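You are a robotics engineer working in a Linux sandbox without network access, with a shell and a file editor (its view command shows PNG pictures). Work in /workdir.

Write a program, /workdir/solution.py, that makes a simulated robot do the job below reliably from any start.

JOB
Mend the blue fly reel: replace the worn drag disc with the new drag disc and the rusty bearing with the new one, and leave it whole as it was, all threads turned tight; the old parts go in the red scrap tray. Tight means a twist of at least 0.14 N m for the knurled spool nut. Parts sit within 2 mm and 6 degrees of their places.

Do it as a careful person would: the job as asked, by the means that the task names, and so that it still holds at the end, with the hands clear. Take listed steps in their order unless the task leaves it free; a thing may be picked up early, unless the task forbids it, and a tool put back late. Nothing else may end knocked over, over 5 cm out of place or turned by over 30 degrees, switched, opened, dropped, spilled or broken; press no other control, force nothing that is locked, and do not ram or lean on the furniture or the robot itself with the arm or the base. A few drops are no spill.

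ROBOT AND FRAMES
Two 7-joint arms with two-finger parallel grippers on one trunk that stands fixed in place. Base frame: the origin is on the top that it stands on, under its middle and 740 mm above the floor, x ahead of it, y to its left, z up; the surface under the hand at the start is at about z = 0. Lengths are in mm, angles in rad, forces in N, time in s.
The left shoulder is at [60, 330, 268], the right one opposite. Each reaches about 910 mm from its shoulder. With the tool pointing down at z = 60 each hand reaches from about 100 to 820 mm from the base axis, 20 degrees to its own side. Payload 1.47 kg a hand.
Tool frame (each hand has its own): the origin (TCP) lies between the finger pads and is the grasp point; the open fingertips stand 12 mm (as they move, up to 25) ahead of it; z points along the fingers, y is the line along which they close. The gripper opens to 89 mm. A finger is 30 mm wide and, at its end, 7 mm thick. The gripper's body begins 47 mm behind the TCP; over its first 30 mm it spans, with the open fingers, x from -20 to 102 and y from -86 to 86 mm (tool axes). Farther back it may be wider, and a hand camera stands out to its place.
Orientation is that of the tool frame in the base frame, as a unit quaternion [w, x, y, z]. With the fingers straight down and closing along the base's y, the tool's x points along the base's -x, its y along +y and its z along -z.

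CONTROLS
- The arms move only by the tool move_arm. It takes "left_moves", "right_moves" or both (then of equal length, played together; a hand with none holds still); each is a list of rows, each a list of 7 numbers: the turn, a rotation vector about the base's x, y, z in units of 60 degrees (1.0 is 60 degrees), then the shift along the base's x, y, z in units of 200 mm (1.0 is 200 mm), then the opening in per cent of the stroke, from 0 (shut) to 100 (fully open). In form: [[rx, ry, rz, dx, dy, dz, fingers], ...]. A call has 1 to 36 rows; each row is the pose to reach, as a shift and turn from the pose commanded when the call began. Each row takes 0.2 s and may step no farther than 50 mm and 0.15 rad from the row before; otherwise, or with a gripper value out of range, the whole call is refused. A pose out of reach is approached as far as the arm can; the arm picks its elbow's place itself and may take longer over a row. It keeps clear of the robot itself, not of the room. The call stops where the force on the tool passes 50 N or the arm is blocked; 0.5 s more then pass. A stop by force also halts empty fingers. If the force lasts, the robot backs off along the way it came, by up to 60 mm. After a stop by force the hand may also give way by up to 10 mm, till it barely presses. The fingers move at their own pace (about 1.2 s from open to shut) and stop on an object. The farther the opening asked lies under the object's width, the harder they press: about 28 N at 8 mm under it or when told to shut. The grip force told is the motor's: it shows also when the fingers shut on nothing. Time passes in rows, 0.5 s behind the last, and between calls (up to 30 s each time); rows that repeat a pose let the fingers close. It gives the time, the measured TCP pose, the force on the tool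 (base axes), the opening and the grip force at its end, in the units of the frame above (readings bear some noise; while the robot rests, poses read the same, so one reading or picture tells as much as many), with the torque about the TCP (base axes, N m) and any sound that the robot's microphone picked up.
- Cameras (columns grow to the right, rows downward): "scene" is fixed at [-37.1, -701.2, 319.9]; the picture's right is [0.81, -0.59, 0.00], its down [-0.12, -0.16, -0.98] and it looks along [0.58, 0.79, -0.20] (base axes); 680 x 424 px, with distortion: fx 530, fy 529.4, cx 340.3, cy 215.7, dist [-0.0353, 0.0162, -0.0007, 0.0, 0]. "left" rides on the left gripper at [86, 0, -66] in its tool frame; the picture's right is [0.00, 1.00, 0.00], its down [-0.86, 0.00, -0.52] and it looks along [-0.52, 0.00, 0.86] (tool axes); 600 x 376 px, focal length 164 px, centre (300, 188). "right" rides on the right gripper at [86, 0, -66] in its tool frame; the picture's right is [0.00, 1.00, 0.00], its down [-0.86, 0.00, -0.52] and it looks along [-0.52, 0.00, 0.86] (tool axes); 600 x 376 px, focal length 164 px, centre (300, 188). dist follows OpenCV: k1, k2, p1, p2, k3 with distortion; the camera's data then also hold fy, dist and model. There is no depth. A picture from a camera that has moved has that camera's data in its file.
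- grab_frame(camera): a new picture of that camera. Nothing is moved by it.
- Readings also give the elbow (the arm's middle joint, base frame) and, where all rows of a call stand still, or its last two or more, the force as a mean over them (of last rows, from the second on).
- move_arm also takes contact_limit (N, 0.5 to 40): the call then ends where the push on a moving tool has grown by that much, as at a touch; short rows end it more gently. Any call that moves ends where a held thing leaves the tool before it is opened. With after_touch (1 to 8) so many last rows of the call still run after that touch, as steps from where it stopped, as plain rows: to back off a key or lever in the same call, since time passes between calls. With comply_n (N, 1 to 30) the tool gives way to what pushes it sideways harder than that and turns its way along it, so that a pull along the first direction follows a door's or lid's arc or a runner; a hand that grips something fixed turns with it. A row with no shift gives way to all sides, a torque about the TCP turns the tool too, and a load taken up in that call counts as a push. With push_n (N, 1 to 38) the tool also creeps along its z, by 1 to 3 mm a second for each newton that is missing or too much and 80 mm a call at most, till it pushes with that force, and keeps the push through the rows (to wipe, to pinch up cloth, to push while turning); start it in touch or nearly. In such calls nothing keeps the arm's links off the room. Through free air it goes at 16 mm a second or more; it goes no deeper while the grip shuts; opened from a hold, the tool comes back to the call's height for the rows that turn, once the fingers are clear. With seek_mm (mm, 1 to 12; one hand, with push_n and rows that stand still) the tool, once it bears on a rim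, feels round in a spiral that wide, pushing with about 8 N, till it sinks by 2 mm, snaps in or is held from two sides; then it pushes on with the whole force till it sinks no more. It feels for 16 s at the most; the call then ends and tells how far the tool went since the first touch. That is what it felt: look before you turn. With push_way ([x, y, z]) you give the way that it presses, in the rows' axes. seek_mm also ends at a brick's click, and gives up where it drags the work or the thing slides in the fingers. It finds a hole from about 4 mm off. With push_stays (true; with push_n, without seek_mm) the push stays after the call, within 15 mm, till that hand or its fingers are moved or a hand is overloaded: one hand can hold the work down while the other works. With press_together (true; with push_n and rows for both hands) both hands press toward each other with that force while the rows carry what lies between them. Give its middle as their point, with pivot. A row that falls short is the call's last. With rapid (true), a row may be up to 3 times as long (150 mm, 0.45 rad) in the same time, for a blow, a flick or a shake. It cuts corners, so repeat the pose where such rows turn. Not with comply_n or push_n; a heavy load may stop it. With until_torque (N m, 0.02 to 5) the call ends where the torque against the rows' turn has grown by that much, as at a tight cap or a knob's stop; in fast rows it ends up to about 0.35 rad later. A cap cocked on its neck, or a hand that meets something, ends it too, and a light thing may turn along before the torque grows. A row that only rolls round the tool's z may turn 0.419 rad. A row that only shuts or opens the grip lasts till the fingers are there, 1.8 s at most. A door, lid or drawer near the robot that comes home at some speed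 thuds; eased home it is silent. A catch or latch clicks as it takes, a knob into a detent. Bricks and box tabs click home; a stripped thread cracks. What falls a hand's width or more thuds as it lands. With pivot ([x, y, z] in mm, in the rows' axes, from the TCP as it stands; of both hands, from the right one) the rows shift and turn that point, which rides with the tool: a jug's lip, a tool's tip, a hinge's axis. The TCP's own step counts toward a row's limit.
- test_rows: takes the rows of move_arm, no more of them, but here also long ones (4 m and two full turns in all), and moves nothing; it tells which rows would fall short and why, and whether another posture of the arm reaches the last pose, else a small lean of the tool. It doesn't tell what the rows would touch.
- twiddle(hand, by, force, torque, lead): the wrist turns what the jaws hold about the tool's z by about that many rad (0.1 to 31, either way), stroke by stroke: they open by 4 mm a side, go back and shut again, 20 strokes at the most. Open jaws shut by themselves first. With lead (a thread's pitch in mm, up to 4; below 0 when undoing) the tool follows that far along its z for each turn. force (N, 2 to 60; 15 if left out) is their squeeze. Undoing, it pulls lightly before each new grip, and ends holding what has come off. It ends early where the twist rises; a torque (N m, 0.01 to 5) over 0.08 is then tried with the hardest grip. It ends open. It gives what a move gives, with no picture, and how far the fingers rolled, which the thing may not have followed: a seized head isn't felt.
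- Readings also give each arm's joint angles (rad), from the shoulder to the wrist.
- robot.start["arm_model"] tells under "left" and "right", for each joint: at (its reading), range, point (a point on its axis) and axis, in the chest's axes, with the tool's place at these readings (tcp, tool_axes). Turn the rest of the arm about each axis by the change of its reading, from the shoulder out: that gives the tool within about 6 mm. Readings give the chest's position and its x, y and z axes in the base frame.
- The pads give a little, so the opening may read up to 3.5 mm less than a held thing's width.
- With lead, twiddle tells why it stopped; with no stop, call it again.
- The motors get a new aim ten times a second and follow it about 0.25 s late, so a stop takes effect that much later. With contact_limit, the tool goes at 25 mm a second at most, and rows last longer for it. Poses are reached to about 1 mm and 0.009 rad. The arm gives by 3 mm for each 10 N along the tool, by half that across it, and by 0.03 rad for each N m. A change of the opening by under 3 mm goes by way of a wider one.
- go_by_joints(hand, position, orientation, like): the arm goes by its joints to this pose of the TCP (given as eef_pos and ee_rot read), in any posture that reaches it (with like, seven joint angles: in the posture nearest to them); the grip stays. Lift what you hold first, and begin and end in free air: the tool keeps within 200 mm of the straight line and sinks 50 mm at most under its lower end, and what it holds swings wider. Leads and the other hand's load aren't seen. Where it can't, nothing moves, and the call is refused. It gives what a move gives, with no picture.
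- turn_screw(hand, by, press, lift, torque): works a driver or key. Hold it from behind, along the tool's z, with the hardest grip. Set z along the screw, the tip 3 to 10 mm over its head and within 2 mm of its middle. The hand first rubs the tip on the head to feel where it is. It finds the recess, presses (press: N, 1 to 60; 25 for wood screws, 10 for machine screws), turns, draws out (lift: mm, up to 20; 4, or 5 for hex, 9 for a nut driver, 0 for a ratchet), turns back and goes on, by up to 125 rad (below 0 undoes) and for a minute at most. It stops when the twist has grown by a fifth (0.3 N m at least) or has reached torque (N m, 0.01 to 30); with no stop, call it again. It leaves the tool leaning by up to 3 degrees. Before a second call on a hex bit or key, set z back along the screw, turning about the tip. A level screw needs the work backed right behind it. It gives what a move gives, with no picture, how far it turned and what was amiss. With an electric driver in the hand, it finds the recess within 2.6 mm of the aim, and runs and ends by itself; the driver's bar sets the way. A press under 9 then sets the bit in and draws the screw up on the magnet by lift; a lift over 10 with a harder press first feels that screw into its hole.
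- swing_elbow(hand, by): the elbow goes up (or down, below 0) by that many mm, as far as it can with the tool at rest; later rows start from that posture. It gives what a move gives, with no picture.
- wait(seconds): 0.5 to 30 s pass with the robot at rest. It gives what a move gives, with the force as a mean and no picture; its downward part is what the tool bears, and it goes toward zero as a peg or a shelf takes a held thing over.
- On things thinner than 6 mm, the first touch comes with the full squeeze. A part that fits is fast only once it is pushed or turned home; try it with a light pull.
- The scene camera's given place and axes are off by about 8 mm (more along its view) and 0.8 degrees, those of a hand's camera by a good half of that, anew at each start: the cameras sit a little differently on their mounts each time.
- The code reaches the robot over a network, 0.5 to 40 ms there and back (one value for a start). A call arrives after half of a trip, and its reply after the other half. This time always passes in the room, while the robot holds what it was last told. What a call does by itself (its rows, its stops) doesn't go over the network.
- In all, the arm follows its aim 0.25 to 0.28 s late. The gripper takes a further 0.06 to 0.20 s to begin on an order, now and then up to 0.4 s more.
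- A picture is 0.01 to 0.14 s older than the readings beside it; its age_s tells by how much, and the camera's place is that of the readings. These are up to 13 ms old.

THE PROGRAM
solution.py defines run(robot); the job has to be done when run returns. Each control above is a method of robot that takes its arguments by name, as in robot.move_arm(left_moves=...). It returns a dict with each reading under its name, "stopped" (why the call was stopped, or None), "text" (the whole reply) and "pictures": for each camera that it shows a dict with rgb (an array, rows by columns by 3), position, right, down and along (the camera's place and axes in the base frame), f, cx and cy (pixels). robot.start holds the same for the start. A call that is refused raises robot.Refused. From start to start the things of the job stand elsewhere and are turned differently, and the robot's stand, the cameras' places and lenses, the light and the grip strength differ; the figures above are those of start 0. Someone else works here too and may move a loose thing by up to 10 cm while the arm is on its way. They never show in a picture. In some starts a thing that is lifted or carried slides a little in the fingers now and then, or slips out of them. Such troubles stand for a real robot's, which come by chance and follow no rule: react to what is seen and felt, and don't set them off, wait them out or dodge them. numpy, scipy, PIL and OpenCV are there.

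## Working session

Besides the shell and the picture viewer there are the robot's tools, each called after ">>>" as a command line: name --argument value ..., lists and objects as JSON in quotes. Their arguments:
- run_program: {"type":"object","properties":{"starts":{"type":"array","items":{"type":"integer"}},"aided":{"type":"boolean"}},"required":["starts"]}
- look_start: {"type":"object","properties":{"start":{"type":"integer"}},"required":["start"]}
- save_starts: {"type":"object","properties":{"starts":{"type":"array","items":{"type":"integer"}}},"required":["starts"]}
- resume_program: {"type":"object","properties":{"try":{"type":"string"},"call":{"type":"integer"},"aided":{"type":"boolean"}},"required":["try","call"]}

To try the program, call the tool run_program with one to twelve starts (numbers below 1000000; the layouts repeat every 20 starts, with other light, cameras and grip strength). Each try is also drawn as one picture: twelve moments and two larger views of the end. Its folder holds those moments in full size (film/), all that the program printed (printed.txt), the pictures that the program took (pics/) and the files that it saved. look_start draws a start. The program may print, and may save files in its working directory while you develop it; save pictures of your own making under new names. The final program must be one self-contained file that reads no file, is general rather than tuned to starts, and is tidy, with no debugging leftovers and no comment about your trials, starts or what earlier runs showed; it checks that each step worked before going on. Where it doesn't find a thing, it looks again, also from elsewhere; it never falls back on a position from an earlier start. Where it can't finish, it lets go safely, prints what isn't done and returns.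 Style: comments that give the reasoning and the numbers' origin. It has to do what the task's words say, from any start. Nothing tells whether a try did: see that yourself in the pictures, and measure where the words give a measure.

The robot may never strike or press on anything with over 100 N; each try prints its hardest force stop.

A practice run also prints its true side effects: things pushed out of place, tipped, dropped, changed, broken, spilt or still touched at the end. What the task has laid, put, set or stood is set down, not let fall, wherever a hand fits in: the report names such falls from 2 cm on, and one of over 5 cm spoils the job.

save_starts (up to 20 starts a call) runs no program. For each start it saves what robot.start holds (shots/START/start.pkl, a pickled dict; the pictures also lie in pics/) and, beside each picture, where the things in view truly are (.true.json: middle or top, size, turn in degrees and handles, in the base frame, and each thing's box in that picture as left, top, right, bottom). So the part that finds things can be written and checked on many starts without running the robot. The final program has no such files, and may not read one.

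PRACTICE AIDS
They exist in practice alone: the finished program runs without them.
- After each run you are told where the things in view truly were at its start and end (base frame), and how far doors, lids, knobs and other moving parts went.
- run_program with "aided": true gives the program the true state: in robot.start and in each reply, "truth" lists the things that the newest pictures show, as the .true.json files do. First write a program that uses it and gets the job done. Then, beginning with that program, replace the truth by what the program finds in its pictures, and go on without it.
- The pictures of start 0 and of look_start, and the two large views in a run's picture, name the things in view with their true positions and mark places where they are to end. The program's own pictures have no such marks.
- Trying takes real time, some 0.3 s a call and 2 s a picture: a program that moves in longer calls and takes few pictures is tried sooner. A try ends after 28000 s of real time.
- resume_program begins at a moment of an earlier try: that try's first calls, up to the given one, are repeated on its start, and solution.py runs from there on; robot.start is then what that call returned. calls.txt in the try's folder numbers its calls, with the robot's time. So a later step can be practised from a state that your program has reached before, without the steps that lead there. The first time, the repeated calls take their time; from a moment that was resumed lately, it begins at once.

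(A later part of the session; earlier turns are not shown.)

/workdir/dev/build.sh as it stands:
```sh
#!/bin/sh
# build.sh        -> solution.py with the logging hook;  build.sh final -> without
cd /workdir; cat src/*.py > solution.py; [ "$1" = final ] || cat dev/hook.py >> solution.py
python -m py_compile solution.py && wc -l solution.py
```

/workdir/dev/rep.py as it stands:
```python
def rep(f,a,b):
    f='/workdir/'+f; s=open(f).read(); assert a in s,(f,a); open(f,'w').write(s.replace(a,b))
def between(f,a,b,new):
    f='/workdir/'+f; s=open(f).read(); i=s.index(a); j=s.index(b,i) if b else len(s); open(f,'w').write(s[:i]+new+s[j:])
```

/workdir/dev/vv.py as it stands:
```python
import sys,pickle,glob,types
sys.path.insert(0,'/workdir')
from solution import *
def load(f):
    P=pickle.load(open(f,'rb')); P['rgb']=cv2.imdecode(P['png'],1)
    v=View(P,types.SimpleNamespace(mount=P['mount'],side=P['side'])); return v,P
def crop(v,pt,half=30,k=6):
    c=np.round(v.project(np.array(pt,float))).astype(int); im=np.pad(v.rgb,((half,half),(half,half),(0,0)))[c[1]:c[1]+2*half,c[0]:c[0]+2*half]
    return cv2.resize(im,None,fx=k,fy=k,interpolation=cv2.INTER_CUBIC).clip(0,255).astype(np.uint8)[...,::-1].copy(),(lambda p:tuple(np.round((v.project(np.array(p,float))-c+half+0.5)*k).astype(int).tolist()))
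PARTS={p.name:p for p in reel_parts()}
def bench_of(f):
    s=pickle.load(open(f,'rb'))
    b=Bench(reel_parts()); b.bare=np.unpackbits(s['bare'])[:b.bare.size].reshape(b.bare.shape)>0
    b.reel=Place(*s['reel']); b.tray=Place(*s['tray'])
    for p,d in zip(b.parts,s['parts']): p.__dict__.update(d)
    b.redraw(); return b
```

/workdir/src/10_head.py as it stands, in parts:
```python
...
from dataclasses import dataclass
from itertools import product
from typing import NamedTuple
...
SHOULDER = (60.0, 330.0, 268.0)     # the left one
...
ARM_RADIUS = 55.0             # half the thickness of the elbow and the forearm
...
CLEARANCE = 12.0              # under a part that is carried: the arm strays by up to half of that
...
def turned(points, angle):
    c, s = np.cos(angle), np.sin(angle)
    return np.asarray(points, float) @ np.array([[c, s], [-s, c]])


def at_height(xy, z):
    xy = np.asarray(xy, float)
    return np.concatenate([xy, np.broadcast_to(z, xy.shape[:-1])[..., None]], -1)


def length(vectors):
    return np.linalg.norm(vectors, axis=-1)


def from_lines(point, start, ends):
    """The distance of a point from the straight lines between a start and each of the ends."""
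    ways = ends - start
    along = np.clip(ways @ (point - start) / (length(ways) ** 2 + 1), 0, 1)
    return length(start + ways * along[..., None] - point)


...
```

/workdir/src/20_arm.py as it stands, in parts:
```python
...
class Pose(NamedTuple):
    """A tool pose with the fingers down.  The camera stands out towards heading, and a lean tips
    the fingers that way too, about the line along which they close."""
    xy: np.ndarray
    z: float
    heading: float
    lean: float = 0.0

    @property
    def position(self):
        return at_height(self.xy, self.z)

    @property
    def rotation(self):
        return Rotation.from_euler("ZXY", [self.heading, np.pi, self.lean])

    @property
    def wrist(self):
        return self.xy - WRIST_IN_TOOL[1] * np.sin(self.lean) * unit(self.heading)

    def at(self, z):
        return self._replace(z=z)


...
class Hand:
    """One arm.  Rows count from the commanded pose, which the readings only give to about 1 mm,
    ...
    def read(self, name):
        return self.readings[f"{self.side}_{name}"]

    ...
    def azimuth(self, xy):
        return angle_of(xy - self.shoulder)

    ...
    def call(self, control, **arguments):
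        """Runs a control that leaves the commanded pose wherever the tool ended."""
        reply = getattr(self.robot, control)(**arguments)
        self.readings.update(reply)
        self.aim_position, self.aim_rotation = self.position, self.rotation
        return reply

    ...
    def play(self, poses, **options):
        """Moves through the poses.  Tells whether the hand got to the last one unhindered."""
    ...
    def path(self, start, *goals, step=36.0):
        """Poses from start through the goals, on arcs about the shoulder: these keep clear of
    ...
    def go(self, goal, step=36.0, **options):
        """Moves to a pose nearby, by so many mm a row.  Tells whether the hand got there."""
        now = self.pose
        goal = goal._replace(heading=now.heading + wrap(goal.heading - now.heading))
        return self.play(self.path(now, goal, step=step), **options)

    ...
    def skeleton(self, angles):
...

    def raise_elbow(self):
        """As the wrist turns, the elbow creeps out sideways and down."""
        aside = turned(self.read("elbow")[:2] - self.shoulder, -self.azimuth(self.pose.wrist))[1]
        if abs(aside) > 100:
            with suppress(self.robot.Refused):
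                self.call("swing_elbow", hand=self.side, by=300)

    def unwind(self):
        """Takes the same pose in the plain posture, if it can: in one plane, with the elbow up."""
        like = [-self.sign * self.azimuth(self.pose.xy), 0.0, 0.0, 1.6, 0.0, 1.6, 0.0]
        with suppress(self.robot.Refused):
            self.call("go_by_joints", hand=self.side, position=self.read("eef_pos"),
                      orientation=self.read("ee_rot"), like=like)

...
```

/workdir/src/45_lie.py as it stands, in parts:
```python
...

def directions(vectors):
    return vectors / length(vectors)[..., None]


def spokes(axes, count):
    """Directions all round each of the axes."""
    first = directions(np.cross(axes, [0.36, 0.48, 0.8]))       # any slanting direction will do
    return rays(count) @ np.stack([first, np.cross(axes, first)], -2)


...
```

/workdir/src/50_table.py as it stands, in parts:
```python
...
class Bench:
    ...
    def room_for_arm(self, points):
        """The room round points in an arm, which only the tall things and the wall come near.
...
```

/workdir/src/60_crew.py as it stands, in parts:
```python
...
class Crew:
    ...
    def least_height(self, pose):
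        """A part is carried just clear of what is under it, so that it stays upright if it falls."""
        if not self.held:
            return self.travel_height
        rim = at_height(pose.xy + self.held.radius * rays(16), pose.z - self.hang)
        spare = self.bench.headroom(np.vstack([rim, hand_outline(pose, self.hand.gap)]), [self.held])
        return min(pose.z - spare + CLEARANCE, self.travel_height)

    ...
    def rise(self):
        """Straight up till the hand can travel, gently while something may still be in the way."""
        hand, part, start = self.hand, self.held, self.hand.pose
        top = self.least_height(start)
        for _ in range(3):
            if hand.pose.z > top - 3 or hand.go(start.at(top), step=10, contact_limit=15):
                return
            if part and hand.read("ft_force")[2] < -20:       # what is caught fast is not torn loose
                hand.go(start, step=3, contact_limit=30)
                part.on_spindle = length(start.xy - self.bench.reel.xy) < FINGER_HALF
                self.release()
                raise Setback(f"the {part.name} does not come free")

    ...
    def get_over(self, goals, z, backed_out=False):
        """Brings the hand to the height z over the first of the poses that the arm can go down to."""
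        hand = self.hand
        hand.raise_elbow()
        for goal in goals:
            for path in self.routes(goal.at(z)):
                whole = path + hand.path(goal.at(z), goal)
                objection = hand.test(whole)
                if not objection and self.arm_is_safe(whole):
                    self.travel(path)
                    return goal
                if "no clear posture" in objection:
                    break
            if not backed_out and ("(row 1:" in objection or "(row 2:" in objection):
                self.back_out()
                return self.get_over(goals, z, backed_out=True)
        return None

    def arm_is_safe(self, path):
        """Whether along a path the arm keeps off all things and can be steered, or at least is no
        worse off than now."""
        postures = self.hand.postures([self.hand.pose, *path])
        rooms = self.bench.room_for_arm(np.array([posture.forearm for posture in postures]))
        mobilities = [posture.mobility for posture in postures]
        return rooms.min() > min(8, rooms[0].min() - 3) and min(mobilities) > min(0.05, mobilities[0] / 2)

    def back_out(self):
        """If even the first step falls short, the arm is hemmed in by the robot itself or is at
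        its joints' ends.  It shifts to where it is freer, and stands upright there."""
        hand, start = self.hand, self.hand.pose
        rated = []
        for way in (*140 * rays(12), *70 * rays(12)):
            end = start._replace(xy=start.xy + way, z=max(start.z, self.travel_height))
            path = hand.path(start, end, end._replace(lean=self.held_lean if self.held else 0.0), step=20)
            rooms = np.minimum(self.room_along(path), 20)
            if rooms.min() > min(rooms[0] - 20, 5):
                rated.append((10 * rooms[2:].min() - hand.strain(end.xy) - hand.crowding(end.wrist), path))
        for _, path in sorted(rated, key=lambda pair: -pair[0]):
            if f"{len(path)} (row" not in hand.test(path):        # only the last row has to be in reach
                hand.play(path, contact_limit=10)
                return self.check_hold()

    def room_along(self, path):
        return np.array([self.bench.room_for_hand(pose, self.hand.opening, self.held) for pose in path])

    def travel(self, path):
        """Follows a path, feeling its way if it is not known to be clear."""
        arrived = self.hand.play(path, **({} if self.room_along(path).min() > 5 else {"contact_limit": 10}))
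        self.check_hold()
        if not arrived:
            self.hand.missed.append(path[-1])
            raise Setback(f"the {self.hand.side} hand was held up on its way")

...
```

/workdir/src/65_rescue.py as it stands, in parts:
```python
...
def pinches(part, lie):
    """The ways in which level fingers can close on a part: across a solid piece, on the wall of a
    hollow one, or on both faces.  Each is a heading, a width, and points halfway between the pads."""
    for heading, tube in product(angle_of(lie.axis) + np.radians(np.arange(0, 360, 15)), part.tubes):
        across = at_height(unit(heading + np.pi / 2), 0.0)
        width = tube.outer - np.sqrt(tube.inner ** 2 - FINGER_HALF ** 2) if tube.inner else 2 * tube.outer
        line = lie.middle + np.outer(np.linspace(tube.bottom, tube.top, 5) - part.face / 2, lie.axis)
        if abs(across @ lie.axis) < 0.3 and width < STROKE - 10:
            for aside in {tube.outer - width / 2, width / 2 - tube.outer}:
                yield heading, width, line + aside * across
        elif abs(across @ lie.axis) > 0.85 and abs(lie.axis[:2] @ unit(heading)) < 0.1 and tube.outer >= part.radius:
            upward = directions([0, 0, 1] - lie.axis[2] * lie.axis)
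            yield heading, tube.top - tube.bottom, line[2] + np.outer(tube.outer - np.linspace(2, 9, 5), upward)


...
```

>>> run_program --starts '[500,501,504,505,506,507,509,510,511,514,515,532]' --aided true

```text
start 500: the program ran to its end; ended at 1605 s after 774 calls; force stops 0; side effects: none; picture: runs/044_start500/film.png
truly, at the start (base frame, mm): new drag disc middle [364.0, -241.0, 5.0], turned -158.0 degrees; new bearing middle [354.0, 125.0, 4.0], turned -43.0 degrees; reel spool middle [348.0, 0.0, 52.0], turned -90.0 degrees; knurled spool nut middle [348.0, 0.0, 72.0], turned -90.0 degrees; red scrap tray top [448.0, 300.0, 4.0], turned -93.0 degrees; reel leaflet middle [598.0, -26.0, 133.0], turned -80.0 degrees; scrap tray middle [448.0, 300.0, 11.0], turned -93.0 degrees
truly, at the end (base frame, mm): new drag disc middle [348.0, 0.0, 30.0], turned -180.0 degrees; clutch plate middle [348.0, 0.0, 40.0], turned -84.0 degrees; new bearing middle [348.0, 0.0, 49.0], turned -43.0 degrees; reel spool middle [348.0, 0.0, 52.0], turned -89.0 degrees; knurled spool nut middle [348.0, 0.0, 72.0], turned 102.0 degrees; worn drag disc middle [452.0, 315.0, 9.0], turned -77.0 degrees; rusty bearing middle [448.0, 265.0, 8.0], turned -47.0 degrees; red scrap tray top [448.0, 300.0, 4.0], turned -93.0 degrees
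Trying again: the rusty bearing has left the fingers.
Trying again: the clutch plate has left the fingers.
Trying again: the spool has left the fingers.
Trying again: the spool nut has left the fingers.
The reel is mended and the old parts are in the tray.

start 501: the program ran to its end; ended at 4602 s after 6954 calls; force stops 0; side effects: none; picture: runs/044_start501/film.png
truly, at the start (base frame, mm): new drag disc middle [225.0, -166.0, 5.0], turned -175.0 degrees; new bearing middle [218.0, -255.0, 4.0], turned -37.0 degrees; reel spool middle [248.0, 0.0, 52.0], turned -90.0 degrees; knurled spool nut middle [248.0, 0.0, 72.0], turned -90.0 degrees; red scrap tray top [348.0, 300.0, 4.0], turned -93.0 degrees; reel leaflet middle [499.0, -112.0, 133.0], turned -80.0 degrees; scrap tray middle [348.0, 300.0, 11.0], turned -93.0 degrees; reel oil bottle middle [578.0, -520.0, 48.0], turned -90.0 degrees
truly, at the end (base frame, mm): reel spool middle [248.0, 0.0, 52.0], turned -89.0 degrees; knurled spool nut middle [258.0, -135.0, 6.0], turned -112.0 degrees; worn drag disc middle [351.0, 317.0, 9.0], turned -73.0 degrees; rusty bearing middle [347.0, 267.0, 8.0], turned -75.0 degrees; red scrap tray top [348.0, 300.0, 4.0], turned -93.0 degrees; reel leaflet middle [499.0, -112.0, 133.0], turned -80.0 degrees
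Trying again: the clutch plate has left the fingers.
Trying again: the worn drag disc has left the fingers.
Trying again: the new drag disc has left the fingers.
Trying again: the clutch plate has left the fingers.
Trying again: the new bearing has left the fingers.
Trying again: the clutch plate has left the fingers.
Trying again: the new drag disc has left the fingers.
Trying again: the fingers did not close on the new bearing.
Trying again: the new drag disc has left the fingers.
Trying again: the clutch plate has left the fingers.
Trying again: the spool has left the fingers.
Trying again: the spool nut has left the fingers.
Trying again: the left hand cannot get to [419. 298.].
Trying again: the left hand cannot get to [419. 298.].
Trying again: the left hand cannot get to [419. 298.].
Trying again: the left hand cannot get to [419. 298.].
Trying again: the left hand cannot get to [419. 298.].
Trying again: the left hand cannot get to [419. 298.].
Trying again: the left hand cannot get to [419. 298.].
Trying again: the left hand cannot get to [419. 298.].
Trying again: the left hand cannot get to [419. 298.].
Stopped: no attempt with the spool nut worked. Not done: tighten the spool nut, turn back the spool.
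The hand could not be cleared: the left hand cannot get to [419. 298.].

start 504: the program ran to its end; ended at 2364 s after 1224 calls; force stops 0; side effects: none; picture: runs/044_start504/film.png
truly, at the start (base frame, mm): new drag disc middle [309.0, -347.0, 5.0], turned 78.0 degrees; new bearing middle [229.0, -182.0, 4.0], turned 145.0 degrees; reel spool middle [298.0, 0.0, 52.0], turned -90.0 degrees; knurled spool nut middle [298.0, 0.0, 72.0], turned -90.0 degrees; red scrap tray top [398.0, 300.0, 4.0], turned -93.0 degrees; reel leaflet middle [551.0, -153.0, 133.0], turned -90.0 degrees; scrap tray middle [398.0, 300.0, 11.0], turned -93.0 degrees
truly, at the end (base frame, mm): reel spool middle [298.0, 0.0, 52.0], turned -90.0 degrees; knurled spool nut middle [298.0, 0.0, 72.0], turned -17.0 degrees; worn drag disc middle [401.0, 317.0, 9.0], turned 21.0 degrees; rusty bearing middle [398.0, 266.0, 8.0], turned -21.0 degrees; red scrap tray top [398.0, 300.0, 4.0], turned -93.0 degrees
Trying again: the rusty bearing has left the fingers.
Trying again: the clutch plate has left the fingers.
Trying again: the worn drag disc has left the fingers.
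Trying again: the new drag disc has left the fingers.
Trying again: the clutch plate has left the fingers.
Trying again: the new bearing has left the fingers.
Trying again: the spool has left the fingers.
Trying again: the spool nut has left the fingers.
The reel is mended and the old parts are in the tray.

start 505: the program ran to its end; ended at 4134 s after 2201 calls; force stops 0; side effects: none; picture: runs/044_start505/film.png
truly, at the start (base frame, mm): new drag disc middle [158.0, -33.0, 5.0], turned -132.0 degrees; new bearing middle [283.0, -166.0, 4.0], turned 69.0 degrees; reel spool middle [298.0, 0.0, 52.0], turned -90.0 degrees; knurled spool nut middle [298.0, 0.0, 72.0], turned -90.0 degrees; red scrap tray top [398.0, 300.0, 4.0], turned -93.0 degrees; reel leaflet middle [524.0, -162.0, 133.0], turned -97.0 degrees; scrap tray middle [398.0, 300.0, 11.0], turned -93.0 degrees
truly, at the end (base frame, mm): new drag disc middle [298.0, 0.0, 30.0], turned -179.0 degrees; clutch plate middle [298.0, 0.0, 40.0], turned -34.0 degrees; new bearing middle [298.0, 0.0, 49.0], turned -60.0 degrees; reel spool middle [298.0, 0.0, 52.0], turned -90.0 degrees; knurled spool nut middle [298.0, 0.0, 72.0], turned -118.0 degrees; worn drag disc middle [400.0, 317.0, 9.0], turned -4.0 degrees; rusty bearing middle [397.0, 267.0, 8.0], turned -34.0 degrees; red scrap tray top [398.0, 300.0, 4.0], turned -93.0 degrees
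Trying again: the spool has left the fingers.
Trying again: the rusty bearing has left the fingers.
Trying again: the clutch plate has left the fingers.
Trying again: the worn drag disc has left the fingers.
Trying again: the left hand was held up on its way.
Trying again: the fingers did not close on the worn drag disc.
Trying again: the worn drag disc does not stay upright.
Trying again: the new drag disc has left the fingers.
Trying again: the clutch plate has left the fingers.
Trying again: the new bearing has left the fingers.
Trying again: the spool has left the fingers.
Trying again: the fingers met something on their way down.
Trying again: the fingers did not close on the spool.
Trying again: the spool nut has left the fingers.
The reel is mended and the old parts are in the tray.

start 506: the program ran to its end; ended at 4495 s after 2430 calls; force stops 0; side effects: none; picture: runs/044_start506/film.png
truly, at the start (base frame, mm): new drag disc middle [153.0, -232.0, 5.0], turned -149.0 degrees; new bearing middle [258.0, -230.0, 4.0], turned -36.0 degrees; reel spool middle [148.0, -50.0, 52.0], turned -90.0 degrees; knurled spool nut middle [148.0, -50.0, 72.0], turned -90.0 degrees; red scrap tray top [248.0, 250.0, 4.0], turned -93.0 degrees; reel leaflet middle [401.0, -141.0, 133.0], turned -92.0 degrees; reel oil bottle middle [478.0, -570.0, 48.0], turned -90.0 degrees; scrap tray middle [248.0, 250.0, 11.0], turned -93.0 degrees; reel cleaner bottle middle [498.0, -660.0, 70.0], turned -90.0 degrees
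truly, at the end (base frame, mm): new drag disc middle [148.0, -50.0, 30.0], turned -1.0 degrees; clutch plate middle [148.0, -50.0, 40.0], turned -42.0 degrees; new bearing middle [148.0, -50.0, 49.0], turned 44.0 degrees; reel spool middle [64.0, 219.0, 48.0], turned 75.0 degrees; knurled spool nut middle [351.0, 198.0, 6.0], turned -60.0 degrees; worn drag disc middle [248.0, 268.0, 9.0], turned 116.0 degrees; rusty bearing middle [247.0, 217.0, 8.0], turned 74.0 degrees; red scrap tray top [248.0, 252.0, 4.0], turned -93.0 degrees; reel leaflet middle [401.0, -141.0, 133.0], turned -92.0 degrees
Trying again: the clutch plate has left the fingers.
Trying again: the worn drag disc has left the fingers.
Trying again: the new drag disc has left the fingers.
Trying again: the clutch plate has left the fingers.
Trying again: the new bearing has left the fingers.
Trying again: the clutch plate has left the fingers.
Trying again: the new drag disc has left the fingers.
Trying again: the fingers did not close on the new bearing.
Trying again: the new drag disc has left the fingers.
Trying again: the clutch plate has left the fingers.
Trying again: the spool has left the fingers.
Trying again: the fingers did not close on the spool.
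Stopped: the spool is nowhere to be seen. Not done: fit the spool, tighten the spool nut, turn back the spool.

start 507: the program ran to its end; ended at 2530 s after 1258 calls; force stops 0; side effects: none; picture: runs/044_start507/film.png
truly, at the start (base frame, mm): new drag disc middle [692.0, -156.0, 5.0], turned -63.0 degrees; new bearing middle [682.0, 201.0, 4.0], turned 44.0 degrees; reel spool middle [500.0, 48.0, 52.0], turned 0.0 degrees; knurled spool nut middle [500.0, 48.0, 72.0], turned 0.0 degrees; red scrap tray top [200.0, 148.0, 4.0], turned -3.0 degrees; reel leaflet middle [529.0, 353.0, 133.0], turned -2.0 degrees; scrap tray middle [200.0, 148.0, 11.0], turned -3.0 degrees
truly, at the end (base frame, mm): new drag disc middle [500.0, 48.0, 30.0], turned -90.0 degrees; new bearing middle [500.0, 48.0, 49.0], turned 7.0 degrees; reel spool middle [500.0, 48.0, 52.0], turned -2.0 degrees; knurled spool nut middle [500.0, 48.0, 72.0], turned -12.0 degrees; worn drag disc middle [182.0, 150.0, 9.0], turned 0.0 degrees; rusty bearing middle [234.0, 147.0, 8.0], turned 90.0 degrees; red scrap tray top [200.0, 148.0, 4.0], turned -3.0 degrees; reel leaflet middle [529.0, 353.0, 133.0], turned -2.0 degrees
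Trying again: the new bearing has left the fingers.
Trying again: the spool has left the fingers.
Trying again: the fingers met something on their way down.
Trying again: the fingers met something on their way down.
Trying again: the fingers met something on their way down.
Trying again: the fingers met something on their way down.
Trying again: the fingers met something on their way down.
Trying again: the fingers met something on their way down.
Trying again: the fingers did not close on the spool.
Trying again: the spool nut has left the fingers.
The reel is mended and the old parts are in the tray.

start 509: the program ran to its end; ended at 5350 s after 3292 calls; force stops 4, the hardest at 63 N; side effects: none; picture: runs/044_start509/film.png
truly, at the start (base frame, mm): new drag disc middle [536.0, -94.0, 5.0], turned -89.0 degrees; new bearing middle [735.0, -30.0, 4.0], turned -24.0 degrees; reel spool middle [500.0, 48.0, 52.0], turned 0.0 degrees; knurled spool nut middle [500.0, 48.0, 72.0], turned 0.0 degrees; red scrap tray top [200.0, 148.0, 4.0], turned -3.0 degrees; reel leaflet middle [425.0, 336.0, 133.0], turned 2.0 degrees; scrap tray middle [200.0, 148.0, 11.0], turned -3.0 degrees
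truly, at the end (base frame, mm): reel spool middle [500.0, 48.0, 52.0], turned -1.0 degrees; knurled spool nut middle [500.0, 48.0, 72.0], turned 78.0 degrees; worn drag disc middle [181.0, 152.0, 9.0], turned 51.0 degrees; rusty bearing middle [235.0, 148.0, 8.0], turned -116.0 degrees; red scrap tray top [200.0, 148.0, 4.0], turned -3.0 degrees; reel leaflet middle [425.0, 336.0, 133.0], turned 2.0 degrees
Trying again: the rusty bearing has left the fingers.
Trying again: the clutch plate has left the fingers.
Trying again: the worn drag disc has left the fingers.
Trying again: the new drag disc has left the fingers.
Trying again: the clutch plate has left the fingers.
Trying again: the new bearing has left the fingers.
Trying again: the clutch plate has left the fingers.
Trying again: the new drag disc has left the fingers.
Trying again: the left hand was held up on its way.
Trying again: the new bearing has left the fingers.
Trying again: the new drag disc has left the fingers.
Trying again: the clutch plate has left the fingers.
Trying again: the clutch plate has left the fingers.
Trying again: the spool has left the fingers.
Trying again: the spool has left the fingers.
Trying again: the spool has left the fingers.
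Trying again: the spool has left the fingers.
Trying again: the spool nut has left the fingers.
The reel is mended and the old parts are in the tray.

start 510: the program ran to its end; ended at 2660 s after 1386 calls; force stops 0; side effects: none; picture: runs/044_start510/film.png
truly, at the start (base frame, mm): new drag disc middle [300.0, -187.0, 5.0], turned 27.0 degrees; new bearing middle [206.0, -178.0, 4.0], turned -122.0 degrees; reel spool middle [198.0, -50.0, 52.0], turned -90.0 degrees; knurled spool nut middle [198.0, -50.0, 72.0], turned -90.0 degrees; red scrap tray top [298.0, 250.0, 4.0], turned -93.0 degrees; reel leaflet middle [498.0, -160.0, 133.0], turned -93.0 degrees; reel oil bottle middle [528.0, -570.0, 48.0], turned -90.0 degrees; scrap tray middle [298.0, 250.0, 11.0], turned -93.0 degrees; reel cleaner bottle middle [548.0, -660.0, 70.0], turned -90.0 degrees
truly, at the end (base frame, mm): new drag disc middle [198.0, -50.0, 30.0], turned 180.0 degrees; clutch plate middle [198.0, -50.0, 40.0], turned -87.0 degrees; new bearing middle [198.0, -50.0, 49.0], turned -66.0 degrees; reel spool middle [198.0, -50.0, 52.0], turned -90.0 degrees; knurled spool nut middle [198.0, -50.0, 72.0], turned 51.0 degrees; worn drag disc middle [298.0, 268.0, 9.0], turned -11.0 degrees; rusty bearing middle [296.0, 217.0, 8.0], turned -6.0 degrees; red scrap tray top [298.0, 250.0, 4.0], turned -93.0 degrees; reel leaflet middle [498.0, -160.0, 133.0], turned -93.0 degrees
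Trying again: the rusty bearing has left the fingers.
Trying again: the clutch plate has left the fingers.
Trying again: the worn drag disc has left the fingers.
Trying again: the worn drag disc does not show in the tray.
Trying again: the worn drag disc met something on its way down.
Trying again: the worn drag disc has left the fingers.
Trying again: the new drag disc has left the fingers.
Trying again: the new drag disc has left the fingers.
Trying again: the clutch plate has left the fingers.
Trying again: the new bearing has left the fingers.
Trying again: the spool has left the fingers.
Trying again: the spool nut has left the fingers.
The reel is mended and the old parts are in the tray.

start 511: the program ran to its end; ended at 1254 s after 540 calls; force stops 0; side effects: none; picture: runs/044_start511/film.png
truly, at the start (base frame, mm): new drag disc middle [351.0, -136.0, 5.0], turned -100.0 degrees; new bearing middle [228.0, -153.0, 4.0], turned -62.0 degrees; reel spool middle [248.0, 50.0, 52.0], turned -90.0 degrees; knurled spool nut middle [248.0, 50.0, 72.0], turned -90.0 degrees; red scrap tray top [348.0, 350.0, 4.0], turned -93.0 degrees; reel leaflet middle [531.0, 12.0, 133.0], turned -86.0 degrees; scrap tray middle [348.0, 350.0, 11.0], turned -93.0 degrees
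truly, at the end (base frame, mm): new drag disc middle [248.0, 50.0, 30.0], turned -90.0 degrees; clutch plate middle [248.0, 50.0, 40.0], turned -90.0 degrees; new bearing middle [248.0, 50.0, 49.0], turned -62.0 degrees; reel spool middle [248.0, 50.0, 52.0], turned -89.0 degrees; knurled spool nut middle [248.0, 50.0, 72.0], turned -164.0 degrees; worn drag disc middle [349.0, 333.0, 9.0], turned -90.0 degrees; rusty bearing middle [351.0, 382.0, 8.0], turned -75.0 degrees; red scrap tray top [348.0, 350.0, 4.0], turned -93.0 degrees
Trying again: the spool has left the fingers.
Trying again: the spool nut has left the fingers.
The reel is mended and the old parts are in the tray.

start 514: the program ran to its end; ended at 2417 s after 1190 calls; force stops 0; side effects: none; picture: runs/044_start514/film.png
truly, at the start (base frame, mm): new drag disc middle [224.0, -193.0, 5.0], turned -60.0 degrees; new bearing middle [315.0, -126.0, 4.0], turned 175.0 degrees; reel spool middle [248.0, 0.0, 52.0], turned -90.0 degrees; knurled spool nut middle [248.0, 0.0, 72.0], turned -90.0 degrees; red scrap tray top [348.0, 300.0, 4.0], turned -93.0 degrees; reel leaflet middle [526.0, -29.0, 133.0], turned -96.0 degrees; scrap tray middle [348.0, 300.0, 11.0], turned -93.0 degrees
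truly, at the end (base frame, mm): reel spool middle [248.0, 0.0, 52.0], turned -89.0 degrees; knurled spool nut middle [248.0, 0.0, 72.0], turned 138.0 degrees; worn drag disc middle [347.0, 317.0, 9.0], turned 115.0 degrees; rusty bearing middle [347.0, 266.0, 8.0], turned 32.0 degrees; red scrap tray top [348.0, 300.0, 4.0], turned -93.0 degrees
Trying again: the spool has left the fingers.
Trying again: the rusty bearing has left the fingers.
Trying again: the clutch plate has left the fingers.
Trying again: the worn drag disc has left the fingers.
Trying again: the new drag disc has left the fingers.
Trying again: the clutch plate has left the fingers.
Trying again: the new bearing has left the fingers.
Trying again: the spool has left the fingers.
Trying again: the spool nut has left the fingers.
The reel is mended and the old parts are in the tray.

start 515: the program ran to its end; ended at 3856 s after 2023 calls; force stops 0; side effects: none; picture: runs/044_start515/film.png
truly, at the start (base frame, mm): new drag disc middle [420.0, -309.0, 5.0], turned -50.0 degrees; new bearing middle [450.0, -232.0, 4.0], turned 90.0 degrees; reel spool middle [298.0, -100.0, 52.0], turned -90.0 degrees; knurled spool nut middle [298.0, -100.0, 72.0], turned -90.0 degrees; red scrap tray top [398.0, 200.0, 4.0], turned -93.0 degrees; reel leaflet middle [596.0, -151.0, 133.0], turned -88.0 degrees; scrap tray middle [398.0, 200.0, 11.0], turned -93.0 degrees
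truly, at the end (base frame, mm): new drag disc middle [298.0, -100.0, 30.0], turned -1.0 degrees; clutch plate middle [298.0, -100.0, 40.0], turned -86.0 degrees; new bearing middle [298.0, -100.0, 49.0], turned -165.0 degrees; reel spool middle [298.0, -100.0, 52.0], turned -88.0 degrees; knurled spool nut middle [298.0, -100.0, 72.0], turned 44.0 degrees; worn drag disc middle [400.0, 185.0, 9.0], turned -15.0 degrees; rusty bearing middle [401.0, 234.0, 8.0], turned -60.0 degrees; red scrap tray top [398.0, 200.0, 4.0], turned -93.0 degrees
Trying again: the spool nut has left the fingers.
Trying again: the spool has left the fingers.
Trying again: the rusty bearing has left the fingers.
Trying again: the rusty bearing has left the fingers.
Trying again: the clutch plate has left the fingers.
Trying again: the clutch plate has left the fingers.
Trying again: the worn drag disc has left the fingers.
Trying again: the fingers did not close on the rusty bearing.
Trying again: the fingers did not close on the rusty bearing.
Trying again: the rusty bearing has left the fingers.
Trying again: the new drag disc has left the fingers.
Trying again: the clutch plate has left the fingers.
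Trying again: the new bearing has left the fingers.
Trying again: the new bearing has left the fingers.
Trying again: the spool has left the fingers.
Trying again: the fingers met something on their way down.
Trying again: the spool has left the fingers.
Trying again: the spool nut has left the fingers.
The reel is mended and the old parts are in the tray.

start 532: the program ran to its end; ended at 3030 s after 1581 calls; force stops 0; side effects: none; picture: runs/044_start532/film.png
truly, at the start (base frame, mm): new drag disc middle [199.0, -222.0, 5.0], turned -25.0 degrees; new bearing middle [347.0, -189.0, 4.0], turned 65.0 degrees; reel spool middle [248.0, -50.0, 52.0], turned -90.0 degrees; knurled spool nut middle [248.0, -50.0, 72.0], turned -90.0 degrees; red scrap tray top [348.0, 250.0, 4.0], turned -93.0 degrees; reel leaflet middle [554.0, -131.0, 133.0], turned -91.0 degrees; scrap tray middle [348.0, 250.0, 11.0], turned -93.0 degrees; reel oil bottle middle [578.0, -570.0, 48.0], turned -90.0 degrees
truly, at the end (base frame, mm): new drag disc middle [248.0, -50.0, 30.0], turned -1.0 degrees; clutch plate middle [248.0, -50.0, 40.0], turned -170.0 degrees; new bearing middle [248.0, -50.0, 49.0], turned 32.0 degrees; reel spool middle [248.0, -50.0, 52.0], turned -90.0 degrees; knurled spool nut middle [248.0, -50.0, 72.0], turned -40.0 degrees; worn drag disc middle [350.0, 267.0, 9.0], turned 105.0 degrees; rusty bearing middle [352.0, 217.0, 8.0], turned 163.0 degrees; red scrap tray top [348.0, 250.0, 4.0], turned -93.0 degrees
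Trying again: the rusty bearing has left the fingers.
Trying again: the clutch plate has left the fingers.
Trying again: the clutch plate has left the fingers.
Trying again: the fingers did not close on the clutch plate.
Trying again: the clutch plate has left the fingers.
Trying again: the worn drag disc has left the fingers.
Trying again: the worn drag disc does not show on the table.
Trying again: the worn drag disc does not show on the table.
Trying again: the worn drag disc does not show on the table.
Trying again: the worn drag disc does not show on the table.
Trying again: the new drag disc has left the fingers.
Trying again: the fingers did not close on the new drag disc.
Trying again: the clutch plate has left the fingers.
Trying again: the new bearing has left the fingers.
Trying again: the spool has left the fingers.
Trying again: the fingers met something on their way down.
Trying again: the spool nut has left the fingers.
The reel is mended and the old parts are in the tray.
```

```bash
cd /workdir; dev/build.sh; f=runs/044_start501/log.txt; n=$(grep -n "cannot get to \[419" $f | head -1 | cut -d: -f1); head -$n $f | grep -v -E "  test|ARM|MOB" | tail -9 | cut -c1-210; head -$n $f | tail -400 | grep -E "  test|ARM|MOB" | cut -d' ' -f3- | sed -E 's/short by.*//; s/pose [0-9]+\/[0-9]+//' | cut -c1-150 | sort | uniq -c | sort -rn | head -5; echo; grep "passed its limit" runs/044_start509/log.txt | sed -E 's/ \(the readings.*//; s/the force on the tool//' | cut -c1-230
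```

```text
2141 solution.py
[1910 3562]   . move_arm l left_mo=5 contact=10 [269.4, -160.2, 51.9] h-67 F [0.4, -0.2, 0.6] g 34.4 el [178.0, 58.0, 268.0] j [1.1, 1.4, 0.2, 0.1]  left hand out of reach, approached as far as the arm can: row
[1912 3566]   . move_arm l left_mo=7 contact=15 [267.7, -157.9, 94.3] h-67 F [0.8, -0.3, -0.2] g 34.4 el [178.0, 58.0, 302.0] j [1.2, 1.3, 0.0, 0.0]  left hand out of reach, approached as far as the arm can: ro
[1914 3569]   . move_arm l left_mo=2 contact=15 [268.1, -156.7, 111.4] h-67 F [-0.2, -1.2, 0.3] g 34.4 el [176.0, 60.0, 308.0] j [1.2, 1.2, -0.0, 0.0] 
[1916 3571]   . move_arm l left_mo=1 contact=20 [268.1, -156.6, 111.4] h-67 F [0.1, 0.4, -0.4] g 34.4 el [176.0, 60.0, 308.0] j [1.2, 1.2, 0.0, 0.0] 
[1917 3573]   . move_arm l left_mo=1 [268.0, -156.7, 111.3] h-67 F [-0.3, -0.4, -0.3] g 88.7 el [176.0, 60.0, 308.0] j [1.2, 1.2, 0.0, 0.0] 
[2287 3624] PIC v285 inspect 
[2287 3624] LIE spool nut case 46 n1 at [253.0, -124.0] merit 0.70 [259.1, -136.0, 5.7] tilt 3 dir 99 TRUE [258.0, -135.0, 6.0] t0 err 1.5 cpu 3
[4154 3624] REST left
[4434 3624] !! rest OutOfReach('the left hand cannot get to [419. 298.]')
     90 MOB left False min 0.003 start 0.020  to [419.0, 298.0, 500.0] lean 0
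     45 MOB left False min 0.003 start 0.020  to [419.0, 298.0, 500.0] lean -6
     45 MOB left False min 0.003 start 0.020  to [419.0, 298.0, 500.0] lean -14
     45 MOB left False min 0.003 start 0.020  to [419.0, 298.0, 500.0] lean -10
     34 ARM left False room 13 start 65  pt 2 [604.0, 408.0, 31.0] to [419.0, 298.0, 500.0]

[2209 3439]   . move_arm l left_mo=20 [521.7, 7.0, 59.3] h21 F [-1.4, -1.3, 0.3] g 7.6 el [245.0, 257.0, 492.0] j [0.3, 0.6, 0.4, 1.2] stopped in row 3 (left hand):  passed its limit at 58 N
[2217 3448]   . move_arm l left_mo=20 [517.6, 4.1, 74.4] h22 F [1.4, -0.6, 0.1] g 5.7 el [234.0, 259.0, 497.0] j [0.3, 0.5, 0.4, 1.2] stopped in row 3 (left hand):  passed its limit at 50 N
[2222 3453]   . move_arm l left_mo=15 [518.8, 4.4, 77.3] h22 F [-0.6, 0.4, 0.8] g 0.0 el [234.0, 256.0, 498.0] j [0.3, 0.5, 0.4, 1.2] stopped in row 3 (left hand):  passed its limit at 63 N
[2223 3453]   . move_arm l left_mo=4 contact=15 [517.9, 4.8, 76.4] h22 F [-1.2, 0.2, 2.5] g 0.0 el [234.0, 256.0, 498.0] j [0.3, 0.5, 0.4, 1.1] stopped in row 1 (left hand):  passed its limit at 50 N
```

```bash
cd /workdir && f=runs/044_start532/log.txt; n=$(grep -n "does not show on the table" $f | head -1 | cut -d: -f1); grep -E "LIE worn|DROP worn" $f | cut -c1-170; head -$n $f | grep "sees" | tail -8 | grep -o "[(a-z ]*worn drag disc[^|]*" | head -3
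```

```text
[412 899] DROP worn drag disc at d=17 ('-> d=29', [265.0, -26.0, 46.0], [18.0, 75.0], 'tilt', 134)
[440 935] LIE worn drag disc case 7 n6 at [258.0, -37.0] merit 0.53 [265.1, -25.8, 45.3] tilt 46 dir -127 TRUE [265.0, -26.0, 46.0] t134 err 0.5 cpu 8
[485 1015] LIE worn drag disc case 8 n6 at [455.0, 172.0] merit 0.33 [457.6, 182.6, 4.3] tilt 1 dir -78 TRUE [458.0, 182.0, 5.0] t180 err 0.9 cpu 8
[554 1124] LIE worn drag disc case 9 n6 at [458.0, 183.0] merit 0.39 [457.4, 182.0, 4.7] tilt 3 dir 144 TRUE [458.0, 182.0, 5.0] t180 err 0.6 cpu 8
[632 1252] LIE worn drag disc case 10 n6 at [457.0, 182.0] merit 0.38 [457.3, 182.3, 4.8] tilt 2 dir 138 TRUE [458.0, 182.0, 5.0] t180 err 0.7 cpu 8
[709 1379] LIE worn drag disc case 11 n6 at [457.0, 182.0] merit 0.38 [457.4, 182.0, 4.9] tilt 4 dir 144 TRUE [458.0, 182.0, 5.0] t180 err 0.6 cpu 7
[786 1504] LIE worn drag disc case 12 n6 at [457.0, 182.0] merit 0.41 [457.6, 182.0, 4.7] tilt 177 dir 118 TRUE [458.0, 182.0, 5.0] t180 err 0.7 cpu 8
[843 1621] LIE worn drag disc case 13 n6 at [347.0, -249.0] merit 0.75 [349.0, -265.2, 5.1] tilt 1 dir -64 TRUE [349.0, -265.0, 5.0] t0 err 0.4 cpu 7
 (unseen worn drag disc [458.0, 182.0, 5.0] t180) 
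 (unseen worn drag disc [458.0, 182.0, 5.0] t180) 
 (unseen worn drag disc [458.0, 182.0, 5.0] t180) 
```

```bash
cd /workdir && f=runs/044_start509/log.txt; n=$(grep -n "passed its limit" $f | head -1 | cut -d: -f1); sed -n "$((n-9)),$((n+22))p" $f | grep -v -E "ELB|ARM|MOB|  test" | sed -E 's/ el \[.*j \[[^]]*\]//' | cut -c1-150
```

```text
[2199 3425] GRIP #0 merit -160 (best -160) [521.8, 9.4, 56.6] h19 rel 53 lean 0 -> 0 w7 clear -0.4
[2200 3426]   . move_arm l left_mo=1 [521.5, 9.2, 116.6] h19 F [0.2, 0.0, -0.2] g 18.5  hardest press of base, trunk or arm so far: 49 N stops so far:
[2201 3430]   . move_arm l left_mo=16 contact=6 [522.7, 9.8, 71.0] h19 F [-0.8, 0.1, 0.5] g 18.5  hardest press of base, trunk or arm so far: 49 N sto
[2202 3431]   . move_arm l left_mo=5 contact=6 [521.7, 9.7, 56.9] h19 F [0.3, 1.3, 0.1] g 18.5  hardest press of base, trunk or arm so far: 49 N stops
[2203 3432]   . move_arm l left_mo=1 [522.6, 7.7, 58.0] h20 F [2.7, -4.9, 0.6] g 8.7  hardest press of base, trunk or arm so far: 49 N stops so far: 2
[2204 3434]   . move_arm l left_mo=4 contact=5 [522.5, 7.5, 58.0] h21 F [0.4, -2.2, 0.1] g 8.3 stopped in row 4 (left hand): the force on the tool cha
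[2205 3435]   . move_arm l left_mo=7 contact=15 [522.4, 7.5, 58.1] h21 F [0.3, -3.6, 0.1] g 8.3 stopped in row 2 (left hand): the force on the tool ch
[2206 3436]   . move_arm l left_mo=7 contact=15 [522.3, 7.5, 58.1] h20 F [-2.1, -0.2, -0.5] g 8.3 stopped in row 2 (left hand): the force on the tool 
[2207 3437]   . move_arm l left_mo=7 contact=15 [522.3, 7.4, 58.2] h21 F [-2.1, -2.4, -0.1] g 8.3 stopped in row 2 (left hand): the force on the tool 
[2209 3439]   . move_arm l left_mo=20 [521.7, 7.0, 59.3] h21 F [-1.4, -1.3, 0.3] g 7.6 stopped in row 3 (left hand): the force on the tool passed its 
[2209 3439] !! salvage Setback('the left hand was held up on its way')
[2209 3439] !! retrieve Setback('the left hand was held up on its way')
[2209 3439] !! recover Setback('the left hand was held up on its way')
[2209 3439] RECOVER left new bearing
[2210 3440]   . move_arm l left_mo=6 contact=15 [521.7, 6.8, 59.3] h22 F [-0.6, -1.7, -0.4] g 7.6 stopped in row 2 (left hand): the force on the tool 
[2211 3441]   . move_arm l left_mo=6 contact=15 [521.6, 6.7, 59.3] h23 F [-0.4, -2.3, -0.5] g 7.5 stopped in row 2 (left hand): the force on the tool 
[2212 3442]   . move_arm l left_mo=6 contact=15 [521.6, 6.7, 59.3] h23 F [0.3, -1.5, 0.1] g 6.6 stopped in row 2 (left hand): the force on the tool ch
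[2212 3442] LAY_ASIDE left
[2213 3444]   . move_arm l left_mo=6 contact=15 [521.6, 6.7, 59.4] h23 F [0.6, -2.3, 0.2] g 7.3 stopped in row 2 (left hand): the force on the tool ch
[2214 3445]   . move_arm l left_mo=6 contact=15 [521.6, 6.8, 59.4] h23 F [0.3, -2.9, 0.3] g 7.3 stopped in row 2 (left hand): the force on the tool ch
[2215 3446]   . move_arm l left_mo=6 contact=15 [521.5, 6.8, 59.4] h23 F [1.7, -1.8, 0.1] g 7.3 stopped in row 2 (left hand): the force on the tool ch
[2217 3448]   . move_arm l left_mo=20 [517.6, 4.1, 74.4] h22 F [1.4, -0.6, 0.1] g 5.7 stopped in row 3 (left hand): the force on the tool passed its l
[2218 3449]   . move_arm l left_mo=5 contact=15 [517.6, 4.1, 74.4] h22 F [-0.8, -0.6, -0.4] g 5.7 stopped in row 2 (left hand): the force on the tool 
[2219 3450]   . move_arm l left_mo=5 contact=15 [517.6, 4.1, 74.4] h22 F [-0.2, -0.3, -0.1] g 5.7 stopped in row 2 (left hand): the force on the tool 
[2220 3451]   . move_arm l left_mo=5 contact=15 [517.7, 4.0, 74.4] h22 F [-1.0, 0.0, 0.6] g 5.7 stopped in row 2 (left hand): the force on the tool ch
[2222 3453]   . move_arm l left_mo=15 [518.8, 4.4, 77.3] h22 F [-0.6, 0.4, 0.8] g 0.0 stopped in row 3 (left hand): the force on the tool passed its l
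[2222 3453] !! lay_aside Setback('the new bearing has left the fingers')
[2222 3453] !! recover Setback('the new bearing has left the fingers')
[2222 3453] RECOVER left new bearing
[2223 3453]   . move_arm l left_mo=4 contact=15 [517.9, 4.8, 76.4] h22 F [-1.2, 0.2, 2.5] g 0.0 stopped in row 1 (left hand): the force on the tool pa
[2224 3455]   . move_arm l left_mo=4 contact=15 [518.9, 3.7, 112.5] h22 F [0.2, 0.9, 0.1] g 0.0  hardest press of base, trunk or arm so far: 49 N stop
```

```bash
cd /workdir && grep -l "hardest press" runs/03[6-9]*/log.txt runs/04*/log.txt; f=runs/044_start509/log.txt; n=$(grep -n "hardest press" $f | head -1 | cut -d: -f1); sed -n "$((n-8)),$((n+4))p" $f | cut -c1-260
```

```text
runs/044_start509/log.txt
[939 1826] REST right
[941 1848]   . move_arm r right_m=13 contact=10 [418.1, -297.4, 500.1] h5 F [-1.0, -0.7, 0.2] g 88.8 el [44.0, -350.0, 563.0] j [0.4, -0.2, -0.3, 0.1] 
[941 1848] ELB miss 3 mob 0.339/0.339
[943 1851]   . move_arm l left_mo=12 [235.2, 110.2, 327.3] h-51 F [-0.3, 0.3, 0.4] g 88.8 el [-140.0, 284.0, 484.0] j [-0.1, -0.9, 0.6, -0.6] 
[943 1851] ELB miss 4 mob 0.489/0.488
[945 1852] PIC v142 sweep 
[945 1852]    sees spool nut [356.0, 48.0, 0.0] e[-0.6, -0.9] | (unseen spool [439.0, -89.0, 24.0] t0) | rusty bearing [236.0, 147.0, 4.0] e[0.7, -1.1] | worn drag disc [181.0, 151.0, 4.0] e[-0.4, -0.5] | (unseen new bearing [519.0, 9.0, 36.0] t90) | tray [201
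[945 1852] LIE new bearing case 20 n1 at [292.0, 45.0] merit 0.15 [514.2, 137.5, 44.8] tilt 118 dir -93 TRUE [519.0, 9.0, 36.0] t90 err 128.7 cpu 4
[946 1860]   . swing_elbow l by=300 [236.2, 110.5, 327.6] h-51 F [0.1, -0.2, 0.1] g 88.8 el [-92.0, 381.0, 522.0] j [0.4, -0.7, 0.3, -0.2] stopped (left hand): the arm was blocked (forearm on something outside); the commanded pose is now the measured one left 
[947 1860] ARM left True room 1 start 1 pose 0/10 pt 1 [-63.0, 414.0, 530.0] to [334.0, 274.0, 330.0]
[948 1862]   . move_arm l left_mo=8 [335.1, 276.7, 330.0] h-11 F [-0.5, 0.8, -0.3] g 88.8 el [-84.0, 342.0, 531.0] j [0.1, -0.7, 0.1, -0.1]  hardest press of base, trunk or arm so far: 49 N stops so far: 1
[948 1862] ELB miss 4 mob 0.503/0.503
[950 1864] PIC v143 sweep 
```

```bash
cd /workdir && python - <<'E'
import sys; sys.path.insert(0,'dev')
from rep import *
A='src/20_arm.py'; C='src/60_crew.py'
between(A,'    def raise_elbow(self):','    def unwind','''    def raise_elbow(self, bench):
        """As the wrist turns, the elbow creeps out sideways and down.  It is swung up again, about
        the line from shoulder to wrist, if there is room on top for it and the forearm beside it."""
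        shoulder = at_height(self.shoulder, SHOULDER[2])
        elbow = self.read("elbow") - shoulder
        line = directions(self.skeleton(np.array(self.read("joint angles"))).points[5] - shoulder)
        top = shoulder + elbow @ line * line + length(np.cross(elbow, line)) * upward_across(line)
        aside = turned(elbow[:2], -self.azimuth(self.pose.wrist))[1]
        if abs(aside) > 100 and bench.room_for_arm(top) > ARM_RADIUS:
            with suppress(self.robot.Refused):
                self.call("swing_elbow", hand=self.side, by=300)

''')
rep(C,'hand.raise_elbow()','hand.raise_elbow(self.bench)')
rep('src/45_lie.py','''def directions(vectors):
    return vectors / length(vectors)[..., None]


''','')
rep('src/10_head.py','''def from_lines(''','''def directions(vectors):
    return vectors / length(vectors)[..., None]


def upward_across(axis):
    return directions([0, 0, 1] - axis[2] * axis)


def from_lines(''')
rep('src/65_rescue.py','upward = directions([0, 0, 1] - lie.axis[2] * lie.axis)','upward = upward_across(lie.axis)')
rep('src/10_head.py','from itertools import product','from itertools import dropwhile, product')
between(C,'    def arm_is_safe(self, path):','    def back_out','''    def arm_is_safe(self, path):
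        """Whether along a path the arm keeps off all things, or at least gets no nearer to them,
        and gets into no posture in which it cannot be steered."""
        postures = self.hand.postures([self.hand.pose, *path])
        rooms = self.bench.room_for_arm(np.array([posture.forearm for posture in postures]))
        ahead = dropwhile(lambda posture: posture.mobility < 0.1, postures)     # it may be on its way out of one
        return rooms.min() > min(8, rooms[0].min() - 3) and all(posture.mobility > 0.05 for posture in ahead)

''')
rep(C,'''        for _ in range(3):
            if hand.pose.z > top - 3 or hand.go(start.at(top), step=10, contact_limit=15):
                return
            if part and hand.read("ft_force")[2] < -20:       # what is caught fast is not torn loose
''','''        for last in (False, False, True):
            if hand.pose.z > top - 3 or hand.go(start.at(top), step=10, contact_limit=15):
                return
            if part and (hand.read("ft_force")[2] < -20 or last and hand.touched):      # it is not torn loose
''')
rep(A,'''    @property
    def pose(self):
''','''    @property
    def touched(self):
        """Whether the last call was ended by a force."""
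        return "force" in (self.readings["stopped"] or "")

    @property
    def pose(self):
''')
rep(C,'''        arrived = self.hand.play(path, **({} if self.room_along(path).min() > 5 else {"contact_limit": 10}))
''','''        start = self.hand.pose
        clear = self.room_along(path).min() > 5 and start.z > self.least_height(start) - CLEARANCE / 2
        arrived = self.hand.play(path, **({} if clear else {"contact_limit": 10}))
''')
E
dev/build.sh final; awk 'length>120' src/*.py; cat > dev/t_elb.py <<'E'
import sys; sys.path.insert(0,'dev')
from vv import *
st=pickle.load(open('shots/2/start.pkl','rb'))
b=bench_of(sorted(glob.glob('runs/044_start509/state*'))[3])
h=Hand(types.SimpleNamespace(start=st),'left',dict(st))
sk=h.skeleton(np.array(st['left_joint angles'])); print(np.round(sk.points), st['left_elbow'])
r0=b.room_for_arm; b.room_for_arm=lambda p:(print('top',np.round(p),r0(p)),r0(p))[1]
h.call=lambda *a,**k:print('swing'); h.robot.Refused=KeyError
h.readings['left_elbow']=[30.,470.,520.]; h.raise_elbow(b)
E
python dev/t_elb.py; dev/build.sh; cp -r src dev/old/src_045
```

```text
2025 solution.py
[[ 60. 330. 268.]
 [ 60. 330. 268.]
 [ 40. 353. 559.]
 [ 71. 310. 565.]
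 [274.  29. 616.]
 [274.  29. 616.]
 [319. -33. 519.]
 [319. -33. 369.]] [71.7, 311.8, 564.6]
2157 solution.py
```

```bash
cd /workdir && dev/build.sh final; sed -i 's/\[30.,470.,520.\]/[-90.,240.,500.]/' dev/t_elb.py; python dev/t_elb.py | tail -2; dev/build.sh
```

```text
2025 solution.py
 [319. -33. 369.]] [71.7, 311.8, 564.6]
top [ 24. 381. 552.] 34.18332349772237
2157 solution.py
```

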